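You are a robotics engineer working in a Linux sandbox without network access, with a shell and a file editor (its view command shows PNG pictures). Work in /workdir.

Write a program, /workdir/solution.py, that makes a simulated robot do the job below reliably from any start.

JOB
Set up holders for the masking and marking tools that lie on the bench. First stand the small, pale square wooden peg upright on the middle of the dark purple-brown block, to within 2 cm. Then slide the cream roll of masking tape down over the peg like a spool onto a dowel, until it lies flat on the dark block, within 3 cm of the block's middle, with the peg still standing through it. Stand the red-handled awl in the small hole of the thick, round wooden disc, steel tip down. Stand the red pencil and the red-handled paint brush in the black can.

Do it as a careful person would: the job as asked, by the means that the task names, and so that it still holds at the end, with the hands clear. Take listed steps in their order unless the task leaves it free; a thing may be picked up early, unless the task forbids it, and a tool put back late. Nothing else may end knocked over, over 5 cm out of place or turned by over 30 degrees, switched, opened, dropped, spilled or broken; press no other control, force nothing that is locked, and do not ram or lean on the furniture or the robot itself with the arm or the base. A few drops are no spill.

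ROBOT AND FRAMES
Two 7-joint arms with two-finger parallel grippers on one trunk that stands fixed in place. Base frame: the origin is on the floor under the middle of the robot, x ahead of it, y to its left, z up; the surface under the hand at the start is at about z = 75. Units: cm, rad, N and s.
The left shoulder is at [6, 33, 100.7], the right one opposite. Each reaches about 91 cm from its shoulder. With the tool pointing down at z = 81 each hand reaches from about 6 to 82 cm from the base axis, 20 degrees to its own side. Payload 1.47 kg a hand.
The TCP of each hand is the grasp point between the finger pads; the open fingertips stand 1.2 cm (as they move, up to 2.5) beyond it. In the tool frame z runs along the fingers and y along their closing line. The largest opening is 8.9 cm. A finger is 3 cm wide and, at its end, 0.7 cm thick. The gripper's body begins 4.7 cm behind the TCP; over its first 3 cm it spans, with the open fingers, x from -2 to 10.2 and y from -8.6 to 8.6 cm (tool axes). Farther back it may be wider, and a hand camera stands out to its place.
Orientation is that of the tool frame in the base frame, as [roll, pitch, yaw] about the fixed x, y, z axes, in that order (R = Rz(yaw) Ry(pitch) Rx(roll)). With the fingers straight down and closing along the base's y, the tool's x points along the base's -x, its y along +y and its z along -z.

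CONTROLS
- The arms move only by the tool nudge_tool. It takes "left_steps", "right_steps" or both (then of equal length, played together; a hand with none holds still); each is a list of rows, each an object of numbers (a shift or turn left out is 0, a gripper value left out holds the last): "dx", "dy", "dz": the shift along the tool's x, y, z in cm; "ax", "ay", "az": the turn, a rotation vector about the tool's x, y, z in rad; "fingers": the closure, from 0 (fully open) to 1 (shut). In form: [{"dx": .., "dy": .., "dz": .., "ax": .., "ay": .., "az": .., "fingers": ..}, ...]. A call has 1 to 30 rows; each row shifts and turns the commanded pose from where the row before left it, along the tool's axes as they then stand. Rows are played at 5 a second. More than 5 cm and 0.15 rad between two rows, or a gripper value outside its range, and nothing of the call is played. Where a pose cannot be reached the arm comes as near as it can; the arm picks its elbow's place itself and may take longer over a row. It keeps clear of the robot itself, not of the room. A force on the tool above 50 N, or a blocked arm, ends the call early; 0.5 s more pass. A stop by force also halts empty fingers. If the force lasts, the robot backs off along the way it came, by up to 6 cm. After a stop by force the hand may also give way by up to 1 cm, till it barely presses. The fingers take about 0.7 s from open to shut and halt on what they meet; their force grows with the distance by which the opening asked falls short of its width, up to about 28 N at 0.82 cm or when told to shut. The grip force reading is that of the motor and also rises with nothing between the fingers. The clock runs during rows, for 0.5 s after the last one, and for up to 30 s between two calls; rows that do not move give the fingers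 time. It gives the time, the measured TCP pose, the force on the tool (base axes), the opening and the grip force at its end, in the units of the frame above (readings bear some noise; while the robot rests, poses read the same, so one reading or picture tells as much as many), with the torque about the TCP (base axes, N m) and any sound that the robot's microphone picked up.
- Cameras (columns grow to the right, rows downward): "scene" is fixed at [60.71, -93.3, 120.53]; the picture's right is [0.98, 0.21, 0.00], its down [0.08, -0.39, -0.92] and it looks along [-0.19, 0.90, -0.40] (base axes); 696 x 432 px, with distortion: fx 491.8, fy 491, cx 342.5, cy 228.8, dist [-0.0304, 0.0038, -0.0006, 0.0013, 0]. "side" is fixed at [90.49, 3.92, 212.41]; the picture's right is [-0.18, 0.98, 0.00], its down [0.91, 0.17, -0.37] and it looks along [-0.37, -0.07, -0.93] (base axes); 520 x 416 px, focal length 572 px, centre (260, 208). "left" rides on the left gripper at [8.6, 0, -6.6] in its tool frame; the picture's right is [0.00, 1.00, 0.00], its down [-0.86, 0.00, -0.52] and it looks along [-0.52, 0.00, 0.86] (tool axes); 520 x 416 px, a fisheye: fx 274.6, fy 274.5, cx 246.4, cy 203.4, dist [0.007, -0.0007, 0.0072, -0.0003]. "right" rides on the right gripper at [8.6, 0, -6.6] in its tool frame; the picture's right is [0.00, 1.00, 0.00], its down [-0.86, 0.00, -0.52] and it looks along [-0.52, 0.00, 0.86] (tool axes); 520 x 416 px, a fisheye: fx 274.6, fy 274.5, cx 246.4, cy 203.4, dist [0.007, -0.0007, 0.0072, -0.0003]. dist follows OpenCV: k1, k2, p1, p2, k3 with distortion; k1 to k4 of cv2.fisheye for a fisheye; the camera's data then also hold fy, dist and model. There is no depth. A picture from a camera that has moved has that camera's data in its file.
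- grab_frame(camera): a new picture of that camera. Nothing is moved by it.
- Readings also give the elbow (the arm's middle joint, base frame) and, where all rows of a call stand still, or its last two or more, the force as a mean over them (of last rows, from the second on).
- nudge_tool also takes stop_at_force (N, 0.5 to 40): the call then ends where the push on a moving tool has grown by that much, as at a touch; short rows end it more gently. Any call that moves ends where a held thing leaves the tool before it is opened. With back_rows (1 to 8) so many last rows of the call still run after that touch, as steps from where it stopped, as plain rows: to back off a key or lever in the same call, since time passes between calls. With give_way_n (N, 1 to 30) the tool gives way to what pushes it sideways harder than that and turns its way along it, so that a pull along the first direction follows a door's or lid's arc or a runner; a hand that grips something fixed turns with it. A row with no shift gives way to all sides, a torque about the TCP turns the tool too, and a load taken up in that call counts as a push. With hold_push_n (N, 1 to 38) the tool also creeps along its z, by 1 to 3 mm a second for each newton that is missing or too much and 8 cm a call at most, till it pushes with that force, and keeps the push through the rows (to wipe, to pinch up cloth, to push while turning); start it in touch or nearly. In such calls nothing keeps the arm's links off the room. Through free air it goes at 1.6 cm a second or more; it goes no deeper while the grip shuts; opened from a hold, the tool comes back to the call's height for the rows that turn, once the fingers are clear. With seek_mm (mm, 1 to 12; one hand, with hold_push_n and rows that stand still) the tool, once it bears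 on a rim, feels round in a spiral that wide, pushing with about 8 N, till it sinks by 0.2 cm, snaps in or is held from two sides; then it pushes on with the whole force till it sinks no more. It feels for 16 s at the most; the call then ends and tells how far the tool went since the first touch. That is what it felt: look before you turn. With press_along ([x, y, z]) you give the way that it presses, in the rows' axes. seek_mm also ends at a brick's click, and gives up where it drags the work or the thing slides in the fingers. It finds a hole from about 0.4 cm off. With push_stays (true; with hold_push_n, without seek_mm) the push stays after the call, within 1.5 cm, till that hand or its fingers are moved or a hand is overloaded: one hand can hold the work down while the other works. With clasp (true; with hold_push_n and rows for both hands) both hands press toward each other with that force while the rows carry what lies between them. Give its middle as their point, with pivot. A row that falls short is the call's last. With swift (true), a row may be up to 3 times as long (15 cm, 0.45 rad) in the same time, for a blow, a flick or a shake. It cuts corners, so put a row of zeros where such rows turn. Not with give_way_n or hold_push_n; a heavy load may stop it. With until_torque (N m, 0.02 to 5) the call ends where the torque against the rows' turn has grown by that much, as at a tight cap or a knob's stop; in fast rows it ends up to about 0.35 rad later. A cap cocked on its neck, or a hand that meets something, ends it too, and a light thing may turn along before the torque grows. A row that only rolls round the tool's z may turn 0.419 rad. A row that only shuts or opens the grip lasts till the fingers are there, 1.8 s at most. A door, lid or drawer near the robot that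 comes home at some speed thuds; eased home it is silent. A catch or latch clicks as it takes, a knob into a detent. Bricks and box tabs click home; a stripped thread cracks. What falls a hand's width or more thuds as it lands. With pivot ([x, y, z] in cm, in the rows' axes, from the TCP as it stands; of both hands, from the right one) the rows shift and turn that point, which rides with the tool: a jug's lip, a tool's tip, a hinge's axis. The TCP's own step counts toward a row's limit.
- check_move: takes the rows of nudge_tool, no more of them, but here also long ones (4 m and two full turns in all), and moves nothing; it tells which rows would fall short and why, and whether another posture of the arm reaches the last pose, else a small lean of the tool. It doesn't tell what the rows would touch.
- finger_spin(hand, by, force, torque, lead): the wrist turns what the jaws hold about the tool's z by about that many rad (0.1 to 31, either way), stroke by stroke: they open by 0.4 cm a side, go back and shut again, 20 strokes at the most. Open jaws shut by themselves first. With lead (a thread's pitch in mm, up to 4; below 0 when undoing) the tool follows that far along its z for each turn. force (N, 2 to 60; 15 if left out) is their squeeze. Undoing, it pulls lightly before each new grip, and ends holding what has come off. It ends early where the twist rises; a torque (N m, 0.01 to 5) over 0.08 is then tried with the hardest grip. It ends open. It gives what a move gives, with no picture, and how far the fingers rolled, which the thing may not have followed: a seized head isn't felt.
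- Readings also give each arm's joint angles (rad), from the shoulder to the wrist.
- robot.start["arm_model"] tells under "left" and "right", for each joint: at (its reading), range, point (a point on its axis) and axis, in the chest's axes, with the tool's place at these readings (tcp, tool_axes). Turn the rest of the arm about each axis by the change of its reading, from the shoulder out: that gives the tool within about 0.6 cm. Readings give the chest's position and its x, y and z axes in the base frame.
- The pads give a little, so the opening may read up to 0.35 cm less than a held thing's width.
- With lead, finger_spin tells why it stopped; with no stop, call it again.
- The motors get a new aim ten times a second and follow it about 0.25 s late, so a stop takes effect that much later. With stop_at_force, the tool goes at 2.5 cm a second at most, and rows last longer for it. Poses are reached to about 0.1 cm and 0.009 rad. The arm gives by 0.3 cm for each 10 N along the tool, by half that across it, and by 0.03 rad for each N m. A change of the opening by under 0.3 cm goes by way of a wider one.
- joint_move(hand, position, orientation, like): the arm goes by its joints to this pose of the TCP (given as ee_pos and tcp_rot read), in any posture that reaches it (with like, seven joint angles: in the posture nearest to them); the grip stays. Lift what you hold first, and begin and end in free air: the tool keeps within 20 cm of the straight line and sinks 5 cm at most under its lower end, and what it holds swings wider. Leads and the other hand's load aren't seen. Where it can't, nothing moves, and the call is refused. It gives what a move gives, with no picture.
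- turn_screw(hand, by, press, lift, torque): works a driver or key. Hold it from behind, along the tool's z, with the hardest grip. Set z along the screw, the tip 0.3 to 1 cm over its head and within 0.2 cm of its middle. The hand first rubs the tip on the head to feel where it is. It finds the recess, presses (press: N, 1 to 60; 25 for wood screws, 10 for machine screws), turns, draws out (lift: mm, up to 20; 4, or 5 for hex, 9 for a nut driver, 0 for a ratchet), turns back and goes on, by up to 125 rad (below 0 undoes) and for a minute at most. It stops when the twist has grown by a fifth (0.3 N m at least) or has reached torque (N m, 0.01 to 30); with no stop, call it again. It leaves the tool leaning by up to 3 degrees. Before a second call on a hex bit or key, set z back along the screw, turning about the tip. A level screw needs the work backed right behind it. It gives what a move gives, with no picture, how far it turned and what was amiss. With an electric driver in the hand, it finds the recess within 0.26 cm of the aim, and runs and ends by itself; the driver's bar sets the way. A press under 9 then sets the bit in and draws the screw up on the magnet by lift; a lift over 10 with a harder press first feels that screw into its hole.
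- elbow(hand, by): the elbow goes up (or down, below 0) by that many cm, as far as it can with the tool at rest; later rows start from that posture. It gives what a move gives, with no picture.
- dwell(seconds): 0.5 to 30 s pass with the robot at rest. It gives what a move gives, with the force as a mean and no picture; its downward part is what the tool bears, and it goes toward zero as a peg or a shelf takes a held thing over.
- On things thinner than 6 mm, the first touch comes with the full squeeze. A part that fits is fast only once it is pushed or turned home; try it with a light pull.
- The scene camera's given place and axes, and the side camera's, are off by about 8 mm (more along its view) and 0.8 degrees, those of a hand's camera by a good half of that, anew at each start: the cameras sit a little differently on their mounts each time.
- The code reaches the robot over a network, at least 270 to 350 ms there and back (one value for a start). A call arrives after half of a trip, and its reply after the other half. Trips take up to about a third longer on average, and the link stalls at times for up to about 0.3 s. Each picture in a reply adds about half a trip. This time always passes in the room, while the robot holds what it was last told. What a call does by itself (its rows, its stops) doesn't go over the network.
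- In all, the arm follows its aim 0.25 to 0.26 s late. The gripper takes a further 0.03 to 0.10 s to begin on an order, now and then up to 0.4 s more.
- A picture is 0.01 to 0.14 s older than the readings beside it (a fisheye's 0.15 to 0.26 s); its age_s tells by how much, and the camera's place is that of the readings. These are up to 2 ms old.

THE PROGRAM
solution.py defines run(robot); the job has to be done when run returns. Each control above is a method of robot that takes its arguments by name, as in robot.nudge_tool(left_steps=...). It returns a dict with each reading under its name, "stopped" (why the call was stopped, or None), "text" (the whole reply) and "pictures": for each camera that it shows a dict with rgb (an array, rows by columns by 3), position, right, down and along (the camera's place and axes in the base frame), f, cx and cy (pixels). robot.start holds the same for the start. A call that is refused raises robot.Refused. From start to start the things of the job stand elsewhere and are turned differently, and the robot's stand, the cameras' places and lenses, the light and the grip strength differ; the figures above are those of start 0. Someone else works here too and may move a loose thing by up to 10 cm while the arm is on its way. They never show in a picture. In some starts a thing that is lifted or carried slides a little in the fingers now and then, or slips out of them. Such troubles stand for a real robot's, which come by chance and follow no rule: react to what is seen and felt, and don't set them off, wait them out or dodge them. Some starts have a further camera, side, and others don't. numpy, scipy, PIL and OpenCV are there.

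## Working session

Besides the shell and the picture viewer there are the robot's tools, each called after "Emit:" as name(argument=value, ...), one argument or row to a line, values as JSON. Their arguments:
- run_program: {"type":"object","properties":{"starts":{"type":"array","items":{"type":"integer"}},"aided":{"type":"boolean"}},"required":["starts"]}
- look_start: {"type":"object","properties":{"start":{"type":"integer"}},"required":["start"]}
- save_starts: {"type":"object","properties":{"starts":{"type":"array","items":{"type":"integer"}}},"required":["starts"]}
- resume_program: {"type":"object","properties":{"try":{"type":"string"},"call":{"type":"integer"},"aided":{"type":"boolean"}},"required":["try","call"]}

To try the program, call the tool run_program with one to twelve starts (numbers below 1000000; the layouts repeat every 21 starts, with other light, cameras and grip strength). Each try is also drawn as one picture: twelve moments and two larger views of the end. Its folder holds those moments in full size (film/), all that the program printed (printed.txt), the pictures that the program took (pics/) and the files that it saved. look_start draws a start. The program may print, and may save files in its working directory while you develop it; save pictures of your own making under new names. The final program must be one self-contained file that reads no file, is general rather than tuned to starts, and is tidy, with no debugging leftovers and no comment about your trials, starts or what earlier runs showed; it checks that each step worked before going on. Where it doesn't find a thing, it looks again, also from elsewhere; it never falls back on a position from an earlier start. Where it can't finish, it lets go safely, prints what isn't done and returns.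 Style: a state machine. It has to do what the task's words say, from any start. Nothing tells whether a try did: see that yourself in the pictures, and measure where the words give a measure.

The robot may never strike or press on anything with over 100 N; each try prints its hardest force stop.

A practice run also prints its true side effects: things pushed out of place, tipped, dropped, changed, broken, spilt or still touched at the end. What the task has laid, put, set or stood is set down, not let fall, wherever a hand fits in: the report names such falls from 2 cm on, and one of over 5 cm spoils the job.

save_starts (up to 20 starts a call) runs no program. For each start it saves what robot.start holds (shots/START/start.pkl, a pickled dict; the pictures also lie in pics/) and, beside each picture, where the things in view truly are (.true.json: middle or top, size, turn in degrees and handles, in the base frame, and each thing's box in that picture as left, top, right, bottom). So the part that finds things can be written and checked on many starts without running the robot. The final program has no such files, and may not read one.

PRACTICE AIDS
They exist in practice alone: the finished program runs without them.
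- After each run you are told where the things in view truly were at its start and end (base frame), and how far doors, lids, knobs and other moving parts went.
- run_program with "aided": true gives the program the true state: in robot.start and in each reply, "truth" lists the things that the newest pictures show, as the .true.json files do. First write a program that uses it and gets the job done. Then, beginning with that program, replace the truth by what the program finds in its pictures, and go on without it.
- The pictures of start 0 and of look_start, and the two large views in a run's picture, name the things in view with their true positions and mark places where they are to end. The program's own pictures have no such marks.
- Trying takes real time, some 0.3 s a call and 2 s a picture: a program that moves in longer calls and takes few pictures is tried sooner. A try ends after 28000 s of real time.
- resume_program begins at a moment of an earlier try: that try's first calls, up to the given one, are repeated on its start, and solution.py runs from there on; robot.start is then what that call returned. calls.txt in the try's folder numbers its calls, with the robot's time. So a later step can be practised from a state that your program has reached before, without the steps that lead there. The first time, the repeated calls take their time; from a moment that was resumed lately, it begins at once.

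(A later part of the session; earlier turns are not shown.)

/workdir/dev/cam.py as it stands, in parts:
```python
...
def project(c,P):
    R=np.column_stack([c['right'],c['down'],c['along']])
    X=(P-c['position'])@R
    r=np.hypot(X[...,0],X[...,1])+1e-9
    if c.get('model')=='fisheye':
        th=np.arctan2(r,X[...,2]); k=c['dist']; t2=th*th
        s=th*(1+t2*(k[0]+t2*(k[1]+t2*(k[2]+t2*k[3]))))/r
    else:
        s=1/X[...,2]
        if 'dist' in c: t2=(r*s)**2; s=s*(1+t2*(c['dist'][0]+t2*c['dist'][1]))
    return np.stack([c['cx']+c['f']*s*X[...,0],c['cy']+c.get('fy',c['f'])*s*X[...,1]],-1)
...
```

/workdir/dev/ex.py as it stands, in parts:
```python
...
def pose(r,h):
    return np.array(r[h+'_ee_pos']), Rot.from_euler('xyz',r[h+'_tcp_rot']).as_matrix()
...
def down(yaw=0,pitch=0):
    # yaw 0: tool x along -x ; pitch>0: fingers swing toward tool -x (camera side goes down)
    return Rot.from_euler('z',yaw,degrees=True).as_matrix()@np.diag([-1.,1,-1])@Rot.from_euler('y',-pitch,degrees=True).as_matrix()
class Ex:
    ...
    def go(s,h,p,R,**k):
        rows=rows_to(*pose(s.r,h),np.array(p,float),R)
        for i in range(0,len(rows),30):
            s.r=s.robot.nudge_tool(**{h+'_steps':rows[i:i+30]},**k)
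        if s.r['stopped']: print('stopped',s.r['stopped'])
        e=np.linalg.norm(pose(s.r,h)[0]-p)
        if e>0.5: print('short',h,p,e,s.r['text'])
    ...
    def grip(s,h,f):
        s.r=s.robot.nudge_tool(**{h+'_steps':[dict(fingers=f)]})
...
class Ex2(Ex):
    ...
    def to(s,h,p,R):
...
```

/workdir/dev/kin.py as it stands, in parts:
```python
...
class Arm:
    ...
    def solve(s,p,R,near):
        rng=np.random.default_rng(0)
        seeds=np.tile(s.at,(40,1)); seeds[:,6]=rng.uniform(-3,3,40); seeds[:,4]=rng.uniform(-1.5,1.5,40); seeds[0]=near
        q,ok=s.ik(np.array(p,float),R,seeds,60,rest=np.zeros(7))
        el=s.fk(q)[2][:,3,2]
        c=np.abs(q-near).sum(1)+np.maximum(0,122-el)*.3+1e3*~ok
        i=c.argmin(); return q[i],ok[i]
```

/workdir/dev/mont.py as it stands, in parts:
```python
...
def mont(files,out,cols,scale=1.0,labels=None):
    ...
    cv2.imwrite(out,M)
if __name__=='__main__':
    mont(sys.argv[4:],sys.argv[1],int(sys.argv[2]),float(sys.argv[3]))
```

```bash
cd /workdir
cat > dev/vis0.py <<'E'
import numpy as np, cv2
from scipy.spatial.transform import Rotation as Rot
from scipy.optimize import least_squares
BENCH=75.0
class View:
    def __init__(s,pic,hand):
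        s.hand=hand; s.rgb=np.asarray(pic['rgb']); s.f=np.array([pic['f'],pic['fy']]); s.c=np.array([pic['cx'],pic['cy']]); s.k=np.asarray(pic['dist'])
        s.p0=np.asarray(pic['position'],float); s.R0=Rot.from_matrix(np.column_stack([pic['right'],pic['down'],pic['along']])).as_matrix()
        s.correct(np.zeros(6))
    def correct(s,d):
        s.p=s.p0+s.R0@d[:3]; s.R=s.R0@Rot.from_rotvec(d[3:]).as_matrix()
    def project(s,P):
        X=(P-s.p)@s.R; r=np.hypot(X[...,0],X[...,1])+1e-9; th=np.arctan2(r,X[...,2]); t=th*th; k=s.k
        return s.c+s.f*X[...,:2]*(th*(1+t*(k[0]+t*(k[1]+t*(k[2]+t*k[3]))))/r)[...,None]
    def ortho(s,img,P):
        uv=s.project(P).astype(np.float32)
        return cv2.remap(img,uv[...,0],uv[...,1],cv2.INTER_LINEAR)
def grid(z,res,xr=(15,90),yr=(-70,65)):
    x,y=np.meshgrid(np.arange(*xr,res),np.arange(*yr,res),indexing='ij')
    return np.stack([x,y,np.full_like(x,z)],-1)
def valid(v):
    m=np.zeros(v.rgb.shape[:2],np.uint8); cv2.circle(m,tuple(int(a) for a in v.c),300,1,-1)
    m[:3]=0; m[:,:3]=0; m[:,-3:]=0
    m[365:]=0; m[235:,:175]=0; m[235:,325:]=0
    return m
def calibrate(views,verbose=False):
    res=0.15; G=grid(BENCH,res)
    ims=[];ms=[]
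    for v in views:
        v.correct(np.zeros(6))
        g=np.log(v.ortho(v.rgb.astype(np.float32).mean(2),G)+8)
        hp=cv2.GaussianBlur(g,(0,0),1.0)-cv2.GaussianBlur(g,(0,0),7)
        ims.append(np.clip(128+900*hp,0,255).astype(np.uint8))
        near=np.linalg.norm(G[...,:2]-v.p[:2],axis=-1)<45
        strong=cv2.dilate((np.abs(cv2.GaussianBlur(g,(0,0),3)-cv2.GaussianBlur(g,(0,0),12))>0.2).astype(np.uint8),np.ones((21,21),np.uint8))
        ms.append(cv2.erode(v.ortho(valid(v),G)*near.astype(np.uint8),np.ones((25,25),np.uint8))*(1-strong))
    M=[]
    for i,a in enumerate(views):
        for j,b in enumerate(views[:i]):
            m=ms[i]*ms[j]
            pts=cv2.goodFeaturesToTrack(ims[i],60,0.03,18,mask=m,blockSize=11)
            if pts is None: continue
            kw=dict(winSize=(25,25),maxLevel=2)
            q,ok,_=cv2.calcOpticalFlowPyrLK(ims[i],ims[j],pts,None,**kw)
            keep=[]
            for p1,p2 in zip(pts[:,0],q[:,0]):
                if np.linalg.norm(p1-p2)*res<2.5 and cv2.matchTemplate(cv2.getRectSubPix(ims[i],(25,25),p1),cv2.getRectSubPix(ims[j],(25,25),p2),cv2.TM_CCOEFF_NORMED)[0,0]>0.8: keep.append((p1,p2))
            if len(keep)<3: continue
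            keep=np.array(keep); P=G[0,0]+np.concatenate([keep[...,::-1]*res,np.zeros((len(keep),2,1))],-1)
            M.append((i,j,(P[:,0]-a.p)@a.R,(P[:,1]-b.p)@b.R))
    n=len(views)
    def resid(x):
        for k,v in enumerate(views): v.correct((x[:6] if v.hand=='left' else x[6:12])+x[12+6*k:18+6*k])
        out=[]
        for i,j,da,db in M:
            e=[]
            for v,d in ((views[i],da),(views[j],db)):
                d=d@v.R.T; e.append(v.p[:2]+d[:,:2]*((BENCH-v.p[2])/d[:,2])[:,None])
            out.append((e[0]-e[1]).ravel())
        return np.concatenate(out)
    sig=np.array(([.4]*3+[.008]*3)*2+([.02]*3+[.0006]*3)*n)
    x=np.zeros(len(sig))
    r=resid(x); J=np.stack([(resid(x+s*0.1*e)-r)/0.1 for s,e in zip(sig,np.eye(len(sig)))],1)
    for sc in (1,.5,.25,.12,.08,.06,.06,.06):
        r=resid(x*sig); w=np.repeat(1/(1+(r.reshape(-1,2)**2).sum(1)/sc**2)**2,2)/(0.1**2)
        H=J.T@(J*w[:,None])+np.eye(len(x)); x=x-np.linalg.solve(H,J.T@(w*r)+x)
    r=resid(x*sig); x=x*sig
    if verbose: print(len(r)//2,'med',np.median(np.abs(r)).round(3),'sd',(np.sqrt(np.diag(np.linalg.inv(H)))*sig)[:6].round(4),'view',x[12:].reshape(-1,6).std(0).round(4))
    return x[:6],x[6:12],ims,ms
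E
cat > dev/t_cal.py <<'E'
import sys,pickle,time; sys.path.insert(0,'/workdir/dev')
from vis0 import *
np.set_printoptions(precision=4,suppress=True,linewidth=170)
for s in [0,2,4,5,8,10,13,14,15,16,18,20]:
    L=pickle.load(open(f'/workdir/runs/006_start{s}/log.pkl','rb'))['log']
    V=[View(l['pic'],l['cam']) for l in L]; t=time.time()
    a,b,ims,ms=calibrate(V,True); print(s,a,b,round(time.time()-t,1))
    # hole check
    disc=[t for l in L for t in l['truth'] if 'plinth' in t['name']][0]
    out=[]
    for v in V:
        c=np.array(disc['centre']); G=grid(79.6,0.02,(c[0]-1,c[0]+1.001),(c[1]-1,c[1]+1.001))
        if np.linalg.norm(v.p[:2]-c[:2])>32 or v.ortho(valid(v),G).min()==0: continue
        g=v.ortho(v.rgb.astype(np.float32).mean(2),G); w=np.clip(np.median(g)*0.8-g,0,None)
        out.append((G[...,:2]*w[...,None]).sum((0,1))/w.sum()-c[:2])
    print('    hole',np.round(out,2).tolist())
cv2.imwrite('/tmp/m.png',np.vstack([np.hstack([ims[i]//2+ims[i]//2*ms[i] for i in r]) for r in ((0,3),(5,8))]))
E
python3 dev/t_cal.py
```

```text
883 med 0.022 sd [0.0451 0.0538 0.0334 0.0009 0.0006 0.0008] view [0.0133 0.0074 0.0086 0.0003 0.0005 0.0004]
0 [ 0.2942  0.3727 -0.1298  0.0033  0.0041  0.0118] [-0.1367  0.0844  0.0806  0.0055 -0.0053 -0.0036] 4.3
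    hole [[0.13, 0.06], [0.16, 0.01], [0.17, 0.02], [0.13, -0.01], [0.15, 0.0]]
877 med 0.022 sd [0.0439 0.0549 0.0343 0.001  0.0006 0.0009] view [0.008  0.0078 0.0059 0.0003 0.0003 0.0004]
2 [ 0.3307  0.1917 -0.1819  0.0013 -0.0027  0.0045] [ 0.2181  0.3722 -0.0461  0.0022  0.0007 -0.0011] 4.5
    hole [[0.09, 0.05], [0.08, 0.05], [0.09, -0.0], [0.1, -0.01], [0.09, 0.02]]
1327 med 0.016 sd [0.0407 0.046  0.0355 0.0008 0.0006 0.0009] view [0.0068 0.0102 0.0141 0.0003 0.0002 0.0006]
4 [ 0.4916 -0.168   0.7822 -0.0005  0.002   0.0117] [ 0.1026 -0.0013 -0.1622  0.0108 -0.0003  0.0027] 5.9
    hole [[-0.03, 0.02], [-0.01, 0.02], [-0.01, 0.0]]
993 med 0.018 sd [0.0419 0.0504 0.0312 0.0009 0.0006 0.0008] view [0.0081 0.0066 0.0102 0.0003 0.0004 0.0002]
5 [ 0.0644  0.1362 -0.3474  0.002  -0.0028  0.0074] [ 0.0766  0.0511 -0.1419  0.0054  0.0034  0.0089] 3.9
    hole [[-0.01, 0.11], [-0.02, 0.08], [-0.0, 0.05], [0.01, 0.04], [0.04, 0.03], [0.02, 0.07]]
963 med 0.023 sd [0.0447 0.0514 0.0334 0.0009 0.0007 0.0008] view [0.0043 0.0042 0.004  0.0002 0.0002 0.0002]
8 [-0.565   0.2976 -1.3919  0.0069 -0.0031 -0.0021] [-0.2051  0.126  -0.7828 -0.0087 -0.0098 -0.0019] 4.1
    hole [[0.05, 0.02], [0.09, 0.03], [0.07, -0.01], [0.1, 0.04]]
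1204 med 0.017 sd [0.0415 0.0474 0.0317 0.0008 0.0006 0.0008] view [0.0027 0.0049 0.0045 0.0002 0.0002 0.0002]
10 [-0.207  -0.0773 -1.0275  0.0071 -0.0008  0.005 ] [ 0.0002 -0.2057 -0.3704  0.0034 -0.0013  0.0068] 4.6
    hole [[0.02, 0.11], [0.02, 0.08], [0.02, 0.08], [0.03, 0.07], [0.03, 0.07]]
1272 med 0.015 sd [0.0407 0.0465 0.0311 0.0008 0.0005 0.0008] view [0.01   0.0065 0.0067 0.0002 0.0003 0.0005]
13 [ 0.2345 -0.0249 -0.9636  0.0005 -0.0001 -0.0017] [ 0.0999  0.5689  0.3731 -0.0063  0.0058  0.0087] 4.5
    hole [[0.08, 0.02], [0.09, -0.03]]
1097 med 0.018 sd [0.0431 0.0512 0.0377 0.0009 0.0007 0.0009] view [0.0052 0.005  0.0085 0.0002 0.0004 0.0004]
14 [-0.4941  0.1491  0.6827  0.0089 -0.0044 -0.0025] [-0.0814  0.2398  0.5603 -0.0019  0.0105 -0.0027] 4.3
    hole [[0.02, 0.04], [0.03, 0.02], [0.04, 0.03], [0.02, 0.01], [0.04, -0.0], [0.03, 0.01]]
1281 med 0.017 sd [0.0419 0.0462 0.0309 0.0008 0.0006 0.0008] view [0.006  0.0061 0.0088 0.0002 0.0003 0.0004]
15 [-0.2742 -0.1264  0.2476  0.0009 -0.0065 -0.0066] [ 0.0386  0.1703 -0.8358  0.0036 -0.0092  0.0005] 4.6
    hole [[0.02, -0.01], [0.03, -0.02], [0.02, -0.04]]
1189 med 0.017 sd [0.0418 0.0478 0.0324 0.0008 0.0006 0.0008] view [0.0049 0.0052 0.0043 0.0002 0.0002 0.0003]
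16 [ 0.194   0.1362 -0.5524 -0.0045  0.0046  0.003 ] [ 0.1571  0.3553 -0.416   0.009  -0.0003  0.0051] 3.8
    hole [[-0.0, 0.04], [0.01, 0.05], [-0.0, 0.0], [-0.0, 0.01], [0.0, 0.02]]
1255 med 0.015 sd [0.0433 0.0466 0.036  0.0008 0.0006 0.0009] view [0.0048 0.0097 0.0136 0.0003 0.0002 0.0005]
18 [ 0.5847  0.1255  0.2561  0.0011  0.0031 -0.0001] [ 0.1696  0.4296  1.2379  0.0052 -0.0021  0.0013] 3.8
    hole [[0.05, -0.02], [0.05, -0.02]]
1386 med 0.013 sd [0.0396 0.0432 0.0289 0.0007 0.0005 0.0007] view [0.0052 0.0067 0.0109 0.0002 0.0002 0.0004]
20 [0.0625 0.4632 1.0966 0.0059 0.0017 0.0018] [ 0.2258 -0.1869  0.3391 -0.0003 -0.0006 -0.0077] 3.9
    hole [[-0.05, -0.02], [-0.03, -0.03]]
```

View /tmp/m.png

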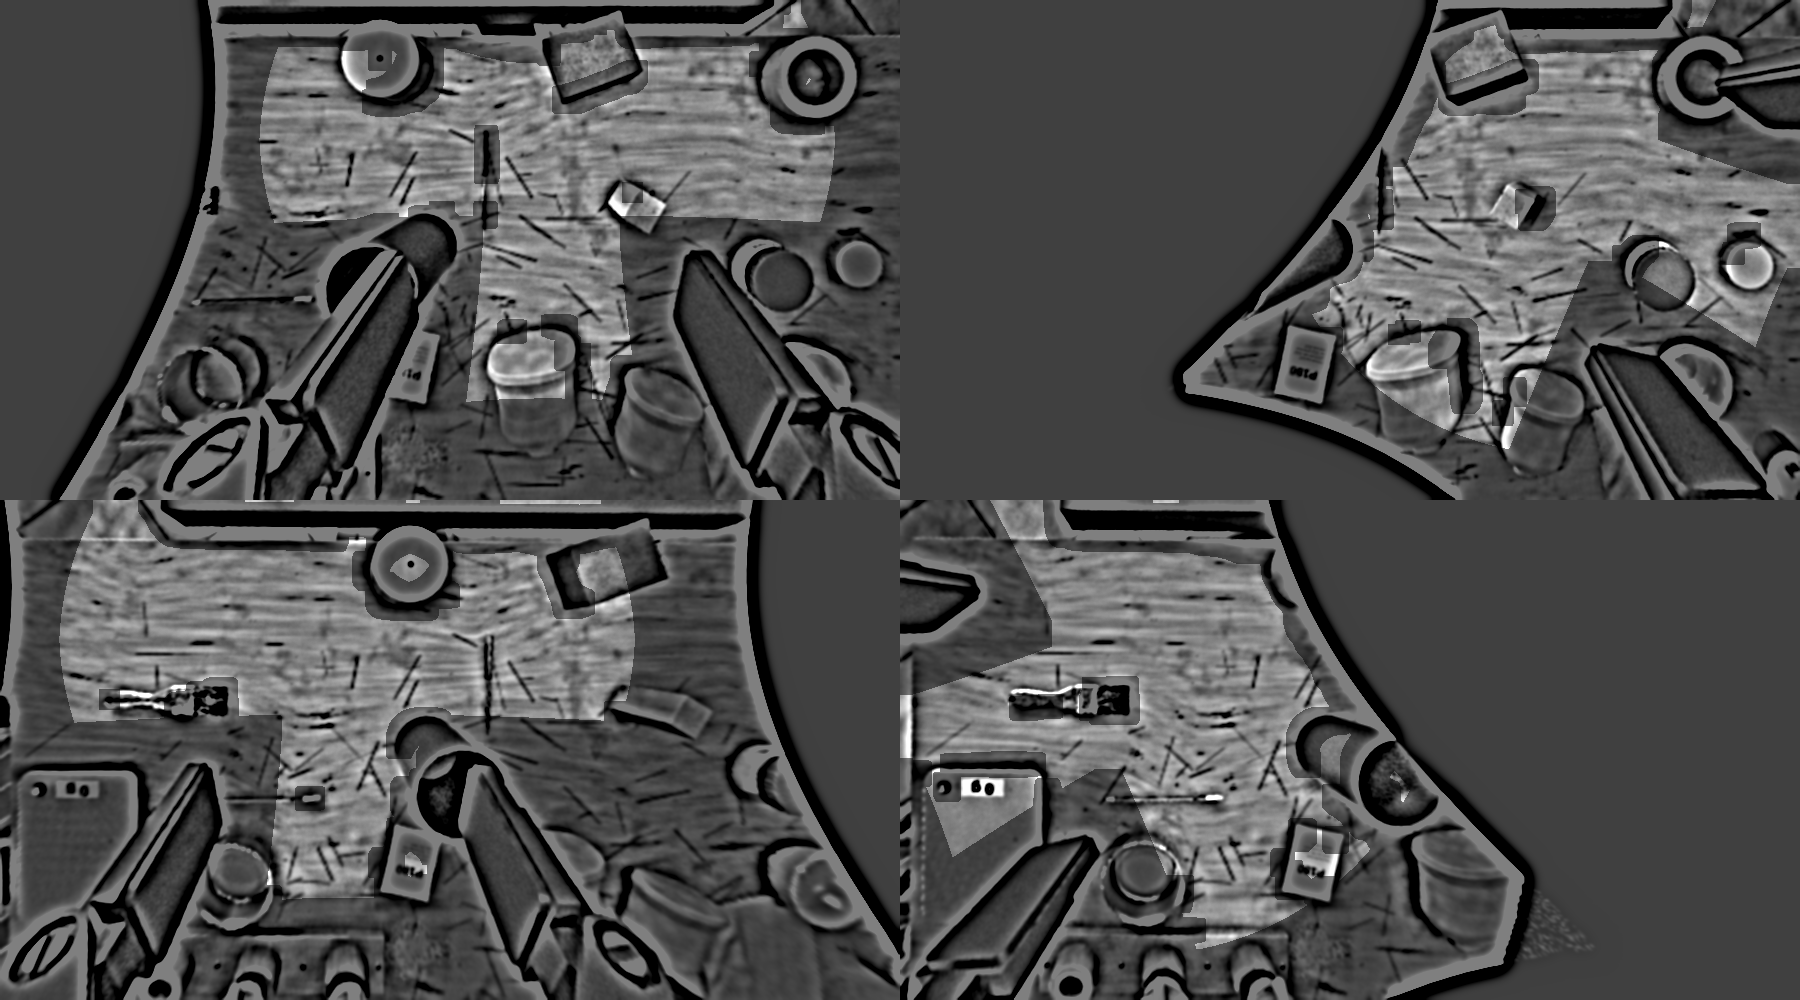

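```bash
cd /workdir; cat > dev/t_stereo.py <<'E'
import sys,pickle,time; sys.path.insert(0,'/workdir/dev')
from vis0 import *
from scipy import ndimage as ndi
import os
def load(s):
    L=pickle.load(open(f'/workdir/runs/006_start{s}/log.pkl','rb'))['log']
    V=[View(l['pic'],l['cam']) for l in L]
    f=f'/tmp/cal{s}.pkl'
    if not os.path.exists(f): pickle.dump(calibrate(V)[:2],open(f,'wb'))
    a,b=pickle.load(open(f,'rb'))
    for v in V: v.correct(a if v.hand=='left' else b)
    T={t['name']:t for l in L for t in l['truth']}
    return V,T
def pair(a,b,res=0.2):
    B=b.p-a.p; L=np.linalg.norm(B[:2]); u=np.array([B[0],B[1],0])/L; w=np.array([-u[1],u[0],0])
    H=a.p[2]-BENCH; nd=int(np.ceil((L*22/(H-22)/res+4)/16))*16
    o=(a.p+b.p)/2; o[2]=BENCH
    G=o+np.arange(-50-nd*res,50,res)[None,:,None]*u+np.arange(-50,50,res)[:,None,None]*w
    I=[];M=[]
    for v in (a,b):
        I.append(v.ortho(v.rgb,G)); M.append(v.ortho(valid(v),G))
    I=[np.clip(60*np.log(i.astype(np.float32)+10)-110,0,255).astype(np.uint8) for i in I]
    sg=cv2.StereoSGBM_create(-4,nd,5,P1=8*3*25//4,P2=32*3*25//2,disp12MaxDiff=1,uniquenessRatio=12,speckleWindowSize=80,speckleRange=1,preFilterCap=31,mode=cv2.STEREO_SGBM_MODE_SGBM)
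    d=sg.compute(I[0],I[1]).astype(np.float32)/16
    r,c=np.nonzero((d>-4)&(M[0]>0)); dd=d[r,c]; k=M[1][r,np.clip(c-np.round(dd).astype(int),0,None)]>0
    r,c,dd=r[k],c[k],dd[k]*res
    t=dd/(L+dd)
    return G[r,c]+(a.p-G[r,c])*t[:,None]
if __name__=='__main__':
  out=[]
  for s in map(int,sys.argv[1:]):
    V,T=load(s); t=time.time(); maps=[]
    for i,a in enumerate(V):
        for b in V[:i]:
            if a.hand==b.hand and 8<np.linalg.norm(a.p-b.p)<21:
                P=pair(a,b); idx=np.floor((P-[10,-75,74.5])/[1,1,1]).astype(int)
                k=((idx>=0)&(idx<[90,145,26])).all(1); cnt=np.zeros((90,145,26),int); np.add.at(cnt,tuple(idx[k].T),1); maps.append(cnt>=4)
    maps=np.array(maps)
    votes=np.array([ndi.maximum_filter(m,3) for m in maps]).sum(0)
    occ=maps.any(0)&(votes>=2)
    h=np.where(occ.any(2),25-occ[...,::-1].argmax(2),-1)
    print(s,len(maps),time.time()-t)
    im=cv2.applyColorMap(np.clip(h*14+20,0,255).astype(np.uint8),cv2.COLORMAP_TURBO); im[h<0]=0
    im=cv2.resize(im,None,fx=5,fy=5,interpolation=cv2.INTER_NEAREST)
    for n,t in T.items(): cv2.putText(im,'+'+n[:9],(int((t['centre'][1]+75)*5)-4,int((t['centre'][0]-10)*5)+3),0,.35,(255,255,255),1)
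    out.append(im)
  from mont import mont
  mont(out,'/tmp/m.png',2)
E
python3 dev/t_stereo.py 0 4 14 20
```

```text
0 11 5.603070020675659
4 13 6.474538087844849
14 13 6.356783628463745
20 11 5.392485618591309
```

View /tmp/m.png

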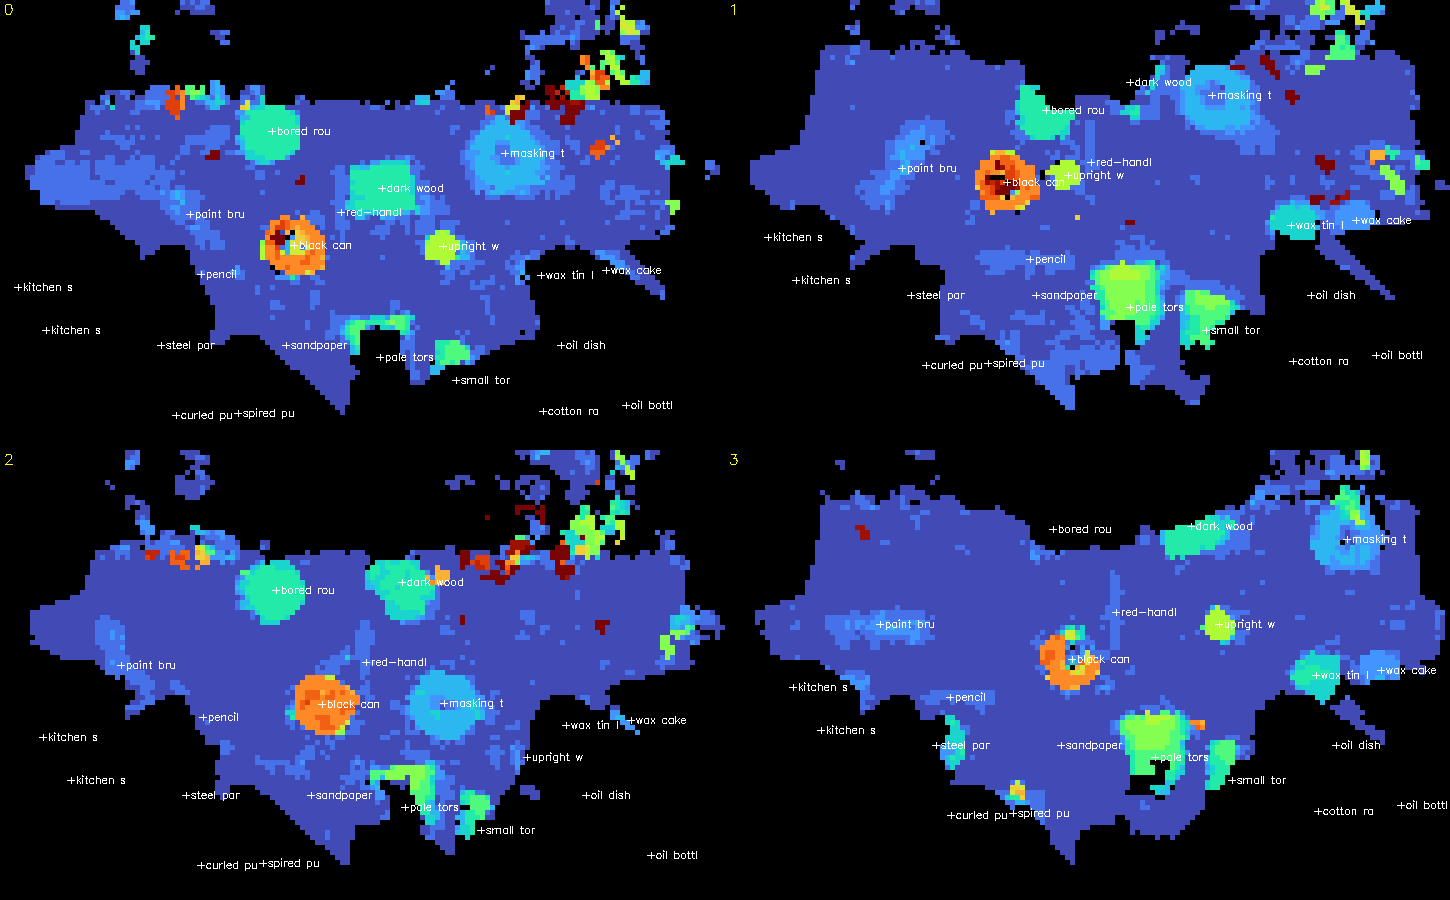

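```bash
cd /workdir
ls -la --time-style=full-iso runs | tail -14 | awk '{print $7,$9}'
cat > solution.py <<'E'
import sys; sys.path.insert(0,'/workdir/dev')
from ex import *
def run(robot):
    e=Ex2(robot)
    e.to('right',[36,-12,100],down(-90))
    e.grip('right',0.8)
    e.to('right',[25,-5,90],down(-90))
    for d in (0.7,1.6,2.4,3.2,4.0,4.6,5.2,5.8):
        z=75-d+2.45
        e.go('right',[24.5,-5,z],down(-90))
        x0=26.8 if d<4.1 else 25.6 if d<5.3 else 24.6
        e.go('right',[x0,-5,z],down(-90))
        p,R=pose(e.r,'right'); v=R.T@np.array([0.1,0,0])
        for k in range(2):
            e.r=robot.nudge_tool(right_steps=[dict(dx=v[0],dy=v[1],dz=v[2])]*25,stop_at_force=3)
            if e.r['stopped']: break
        print(d,e.r['right_ee_pos'],e.r['right_wrist_force'],e.r['right_grip_width'],e.r['stopped'])
        e.go('right',[24.5,-5,z],down(-90))
    e.go('right',[24.5,-5,85],down(-90))
    e.go('right',[34,-8,85],down(-90))
    e.go('right',[34,-8,78.2],down(-90))
    e.r=robot.nudge_tool(right_steps=[dict(dz=0.08)]*25,stop_at_force=3)
    print(e.r['text'])
    e.go('right',[34,-8,85],down(-90))
E
```

```text
18:58:25.335797667 004_start0
19:08:00.911817504 005_start1
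19:15:12.267832370 006_start0
19:14:42.731831352 006_start10
19:15:39.939833324 006_start13
19:14:39.887831254 006_start14
19:15:15.751832490 006_start15
19:15:14.495832447 006_start16
19:14:34.975831085 006_start18
19:15:12.647832383 006_start2
19:14:49.192014248 006_start20
19:15:42.151833400 006_start4
19:15:43.991833463 006_start5
19:15:44.167833469 006_start8
```

Emit:
run_program(
  starts=[7],
  aided=true,
)

```text
start 7: the program ran to its end; ended at 55 s after 40 calls; force stops 7, the hardest at 70 N; side effects: none; picture: runs/007_start7/film.png
truly, at the start (base frame, cm): upright wood block middle [61.9, 0.9, 78.9], turned 170.0 degrees; dark wood block middle [40.4, 4.3, 77.2], turned 22.0 degrees; masking tape middle [31.1, 22.2, 76.2], turned -158.0 degrees; red-handled awl middle [47.5, -7.0, 75.4], turned -90.0 degrees; bored round plinth middle [43.8, -17.8, 77.3], turned 123.0 degrees; pencil middle [59.6, -50.1, 75.4], turned -152.0 degrees; black can middle [62.3, -30.2, 81.0], turned 72.0 degrees; paint brush middle [44.1, -46.5, 75.7], turned -98.0 degrees
truly, at the end (base frame, cm): upright wood block middle [61.9, 0.9, 78.9], turned 170.0 degrees; dark wood block middle [40.4, 4.3, 77.2], turned 22.0 degrees; masking tape middle [31.1, 22.2, 76.2], turned -158.0 degrees; red-handled awl middle [47.5, -7.0, 75.4], turned -90.0 degrees; bored round plinth middle [43.8, -17.8, 77.3], turned 123.0 degrees; pencil middle [59.6, -50.1, 75.4], turned -152.0 degrees; black can middle [62.3, -30.2, 81.0], turned 72.0 degrees; paint brush middle [44.1, -46.5, 75.7], turned -98.0 degrees; pale torso blank middle [76.4, 0.9, 78.2], turned 96.0 degrees; sandpaper sheet middle [74.0, -18.0, 75.0]
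ition: [-0.09, -0.02, 100.7]
chest axes: [[1.0, 0.0, 0.0007], [0.0, 1.0, 0.0002], [-0.0007, -0.0002, 1.0]]
stops so far: 6, the hardest at 70 N
5.8 [24.53, -4.8, 73.25] [-2.2, -1.7, 4.3] 0.0 stopped in row 2 (right hand): the force on the tool changed by as much as was asked; the commanded pose now lies on the row's line, as far along as the tool got
stopped stopped in row 1 (right hand): the force on the tool passed its limit at 50 N (the readings are from after the stop); the commanded pose is now the measured one
short right [24.5, -5, 71.65] 1.536033853793585 time: 45.0
left_ee_pos: [31.83, 3.93, 115.09]
left_tcp_rot: [-3.141, 0.0, 3.141]
left_wrist_force: [-0.5, 0.6, -0.8]
left_moment: [0.01, 0.05, -0.02]
left_grip_width: 8.86
left_gripper_force: 0.3
left_joint angles: [0.651, -0.267, 0.157, 1.785, 0.042, 1.621, -2.337]
left_elbow: [3.41, 34.0, 130.33]
right_ee_pos: [24.42, -4.73, 73.16]
right_tcp_rot: [3.116, -0.014, 1.574]
right_wrist_force: [-0.8, -0.9, 4.2]
right_moment: [-0.01, -0.11, 0.01]
right_grip_width: 0.0
right_gripper_force: 0.1
right_joint angles: [0.993, 0.148, -0.003, 2.742, -0.065, 0.225, -0.52]
right_elbow: [11.41, -25.03, 128.79]
right joints allow a turn about the tool's z of: [4.538, -3.316]
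chest position: [-0.01, 0.01, 100.71]
chest axes: [[1.0, 0.0, 0.0], [0.0, 1.0, 0.0], [0.0, 0.0, 1.0]]
stops so far: 7, the hardest at 70 N
stopped in row 1 (right hand): the force on the tool passed its limit at 50 N (the readings are from after the stop); the commanded pose is now the measured one
time: 53.6
left_ee_pos: [31.82, 3.91, 115.09]
left_tcp_rot: [-3.141, 0.0, 3.141]
left_wrist_force: [0.2, 0.5, 0.1]
left_moment: [0.04, 0.03, 0.04]
left_grip_width: 8.86
left_gripper_force: 0.1
left_joint angles: [0.653, -0.267, 0.157, 1.785, 0.042, 1.621, -2.337]
left_elbow: [3.41, 34.0, 130.33]
right_ee_pos: [34.05, -8.07, 77.45]
right_tcp_rot: [-3.142, 0.003, 1.571]
right_wrist_force: [-0.2, -0.2, 0.0]
right_moment: [0.01, 0.0, -0.02]
right_grip_width: 0.0
right_gripper_force: 0.1
right_joint angles: [0.829, 0.089, -0.099, 2.594, 0.014, 0.461, -0.853]
right_elbow: [11.49, -27.65, 129.39]
right joints allow a turn about the tool's z of: [4.014, -2.269]
chest position: [-0.01, 0.0, 100.71]
chest axes: [[1.0, 0.0, 0.0], [0.0, 1.0, 0.0], [0.0, 0.0, 1.0]]
stops so far: 7, the hardest at 70 N
stopped in row 14 (right hand): the force on the tool changed by as much as was asked; the commanded pose now lies on the row's line, as far along as the tool got
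```

```bash
cd /workdir; grep -E "^[0-9]\.[0-9] |^stopped|right_grip_w" runs/007_start7/printed.txt | cut -c1-150 | head -24
python3 - <<'E'
import sys; sys.path.insert(0,'/workdir/dev')
from t_stereo import *
for s in (0,16):
    V,T=load(s)
    for v in (V[0],V[5],V[6]):
        G=grid(75,0.05,(20,36),(-8,-4)); g=v.ortho(v.rgb.astype(np.float32),G).mean(1)
        if v.ortho(valid(v),G).min()==0 and 0: continue
        c=np.log(g[:,0]+1)-np.log(g[:,2]+1); d=np.gradient(c); print(s,v.p.round(0),G[d.argmax(),0,0].round(2))
E
```

```text
right_grip_width: 1.84
0.7 [26.0, -5.09, 76.43] [-2.3, -0.9, 0.8] 1.85 stopped in row 3 (right hand): the force on the tool changed by as much as was asked; the commanded po
right_grip_width: 1.8
stopped stopped in row 1 (right hand): the force on the tool passed its limit at 50 N (the readings are from after the stop); the commanded pose is no
right_grip_width: 2.07
stopped in row 1 (right hand): the force on the tool passed its limit at 50 N (the readings are from after the stop); the commanded pose is now the me
1.6 [25.98, -4.89, 76.37] [-2.3, -0.1, 1.9] 2.07 stopped in row 5 (right hand): the force on the tool changed by as much as was asked; the commanded p
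right_grip_width: 2.19
right_grip_width: 2.0
stopped stopped in row 1 (right hand): the force on the tool passed its limit at 53 N (the readings are from after the stop); the commanded pose is no
right_grip_width: 1.14
stopped in row 1 (right hand): the force on the tool passed its limit at 53 N (the readings are from after the stop); the commanded pose is now the me
2.4 [24.08, -5.2, 74.42] [-1.9, 0.9, 0.3] 1.04 stopped in row 2 (right hand): the force on the tool changed by as much as was asked; the commanded pos
right_grip_width: 0.93
stopped stopped in row 1 (right hand): the force on the tool passed its limit at 56 N (the readings are from after the stop); the commanded pose is no
right_grip_width: 0.15
stopped in row 1 (right hand): the force on the tool passed its limit at 56 N (the readings are from after the stop); the commanded pose is now the me
3.2 [24.52, -5.08, 74.57] [-2.1, 0.7, 1.9] 0.16 stopped in row 3 (right hand): the force on the tool changed by as much as was asked; the commanded po
stopped stopped in row 1 (right hand): the force on the tool passed its limit at 52 N (the readings are from after the stop); the commanded pose is no
right_grip_width: 0.0
stopped in row 1 (right hand): the force on the tool passed its limit at 52 N (the readings are from after the stop); the commanded pose is now the me
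4.0 [24.61, -5.06, 73.48] [-3.4, 0.7, 0.5] 0.0 stopped in row 3 (right hand): the force on the tool changed by as much as was asked; the commanded pos
right_grip_width: 0.0
4.6 [24.52, -4.89, 73.27] [-2.9, -0.7, 5.5] 0.0 stopped in row 2 (right hand): the force on the tool changed by as much as was asked; the commanded po
0 [ 36.  12. 116.] 31.25
0 [ 36. -18. 116.] 31.0
0 [ 52. -12. 116.] 30.9
16 [ 36.  12. 117.] 31.1
16 [ 36. -18. 116.] 30.85
16 [ 52. -12. 117.] 30.7
```

```bash
cd /workdir; cat > solution.py <<'E'
import sys; sys.path.insert(0,'/workdir/dev')
from ex import *
def run(robot):
    e=Ex2(robot)
    e.to('right',[36,-10,100],down(-90))
    e.grip('right',0.8)
    e.to('right',[25,-7,90],down(-90))
    for d in (0.7,1.6,2.4,3.2,4.0,4.6,5.2,5.8):
        z=75-d+2.45
        e.go('right',[25,-7,z],down(-90),stop_at_force=5)
        p,R=pose(e.r,'right'); v=R.T@np.array([0.16,0,0])
        e.r=robot.nudge_tool(right_steps=[dict(dx=v[0],dy=v[1],dz=v[2])]*30,stop_at_force=2.5)
        print(d,round(31-e.r['right_ee_pos'][0]-0.885,2),e.r['right_wrist_force'],e.r['right_grip_width'],bool(e.r['stopped']))
        e.go('right',[25,-7,z],down(-90))
    e.go('right',[25,-7,90],down(-90))
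E
```

```text
(no output)
```

Emit:
run_program(
  starts=[0],
  aided=true,
)

```text
start 0: the program ran to its end; ended at 73 s after 28 calls; force stops 0; side effects: none; picture: runs/008_start0/film.png
truly, at the start (base frame, cm): upright wood block middle [59.3, 13.4, 78.9], turned -116.0 degrees; dark wood block middle [47.6, 1.3, 77.2], turned 97.0 degrees; masking tape middle [40.6, 25.9, 76.2], turned 87.0 degrees; red-handled awl middle [52.5, -7.0, 75.4], turned -90.0 degrees; bored round plinth middle [36.3, -20.7, 77.3], turned 36.0 degrees; pencil middle [64.9, -34.9, 75.4], turned 87.0 degrees; black can middle [59.0, -16.3, 81.0], turned 25.0 degrees; paint brush middle [52.9, -37.1, 75.7], turned -139.0 degrees
truly, at the end (base frame, cm): upright wood block middle [59.3, 13.4, 78.9], turned -116.0 degrees; dark wood block middle [47.6, 1.3, 77.2], turned 97.0 degrees; masking tape middle [40.6, 25.9, 76.2], turned 87.0 degrees; red-handled awl middle [52.5, -7.0, 75.4], turned -90.0 degrees; bored round plinth middle [36.3, -20.7, 77.3], turned 36.0 degrees; pencil middle [64.9, -34.9, 75.4], turned 87.0 degrees; black can middle [59.0, -16.3, 81.0], turned 25.0 degrees; paint brush middle [52.9, -37.1, 75.7], turned -139.0 degrees
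right [ 36 -10 100] dq 1.47 t 2.7 qerr [ 0.    0.   -0.01 -0.   -0.    0.    0.01] None
right [25 -7 90] dq 0.38 t 1.5 qerr [-0.02  0.    0.02 -0.    0.    0.   -0.  ] None
0.7 0.79 [-0.9, -0.3, 0.5] 1.78 True
1.6 1.4 [-1.4, 0.5, 0.4] 1.78 True
2.4 1.38 [-0.7, 0.7, 0.5] 1.78 True
3.2 1.4 [-1.4, 0.3, -0.2] 1.78 True
4.0 1.54 [-0.5, 0.5, 0.5] 1.78 True
4.6 2.12 [0.3, -0.1, 1.8] 1.78 True
5.2 2.69 [-1.2, -0.7, 3.9] 1.78 True
5.8 3.81 [0.3, 0.3, -0.5] 1.78 True
```

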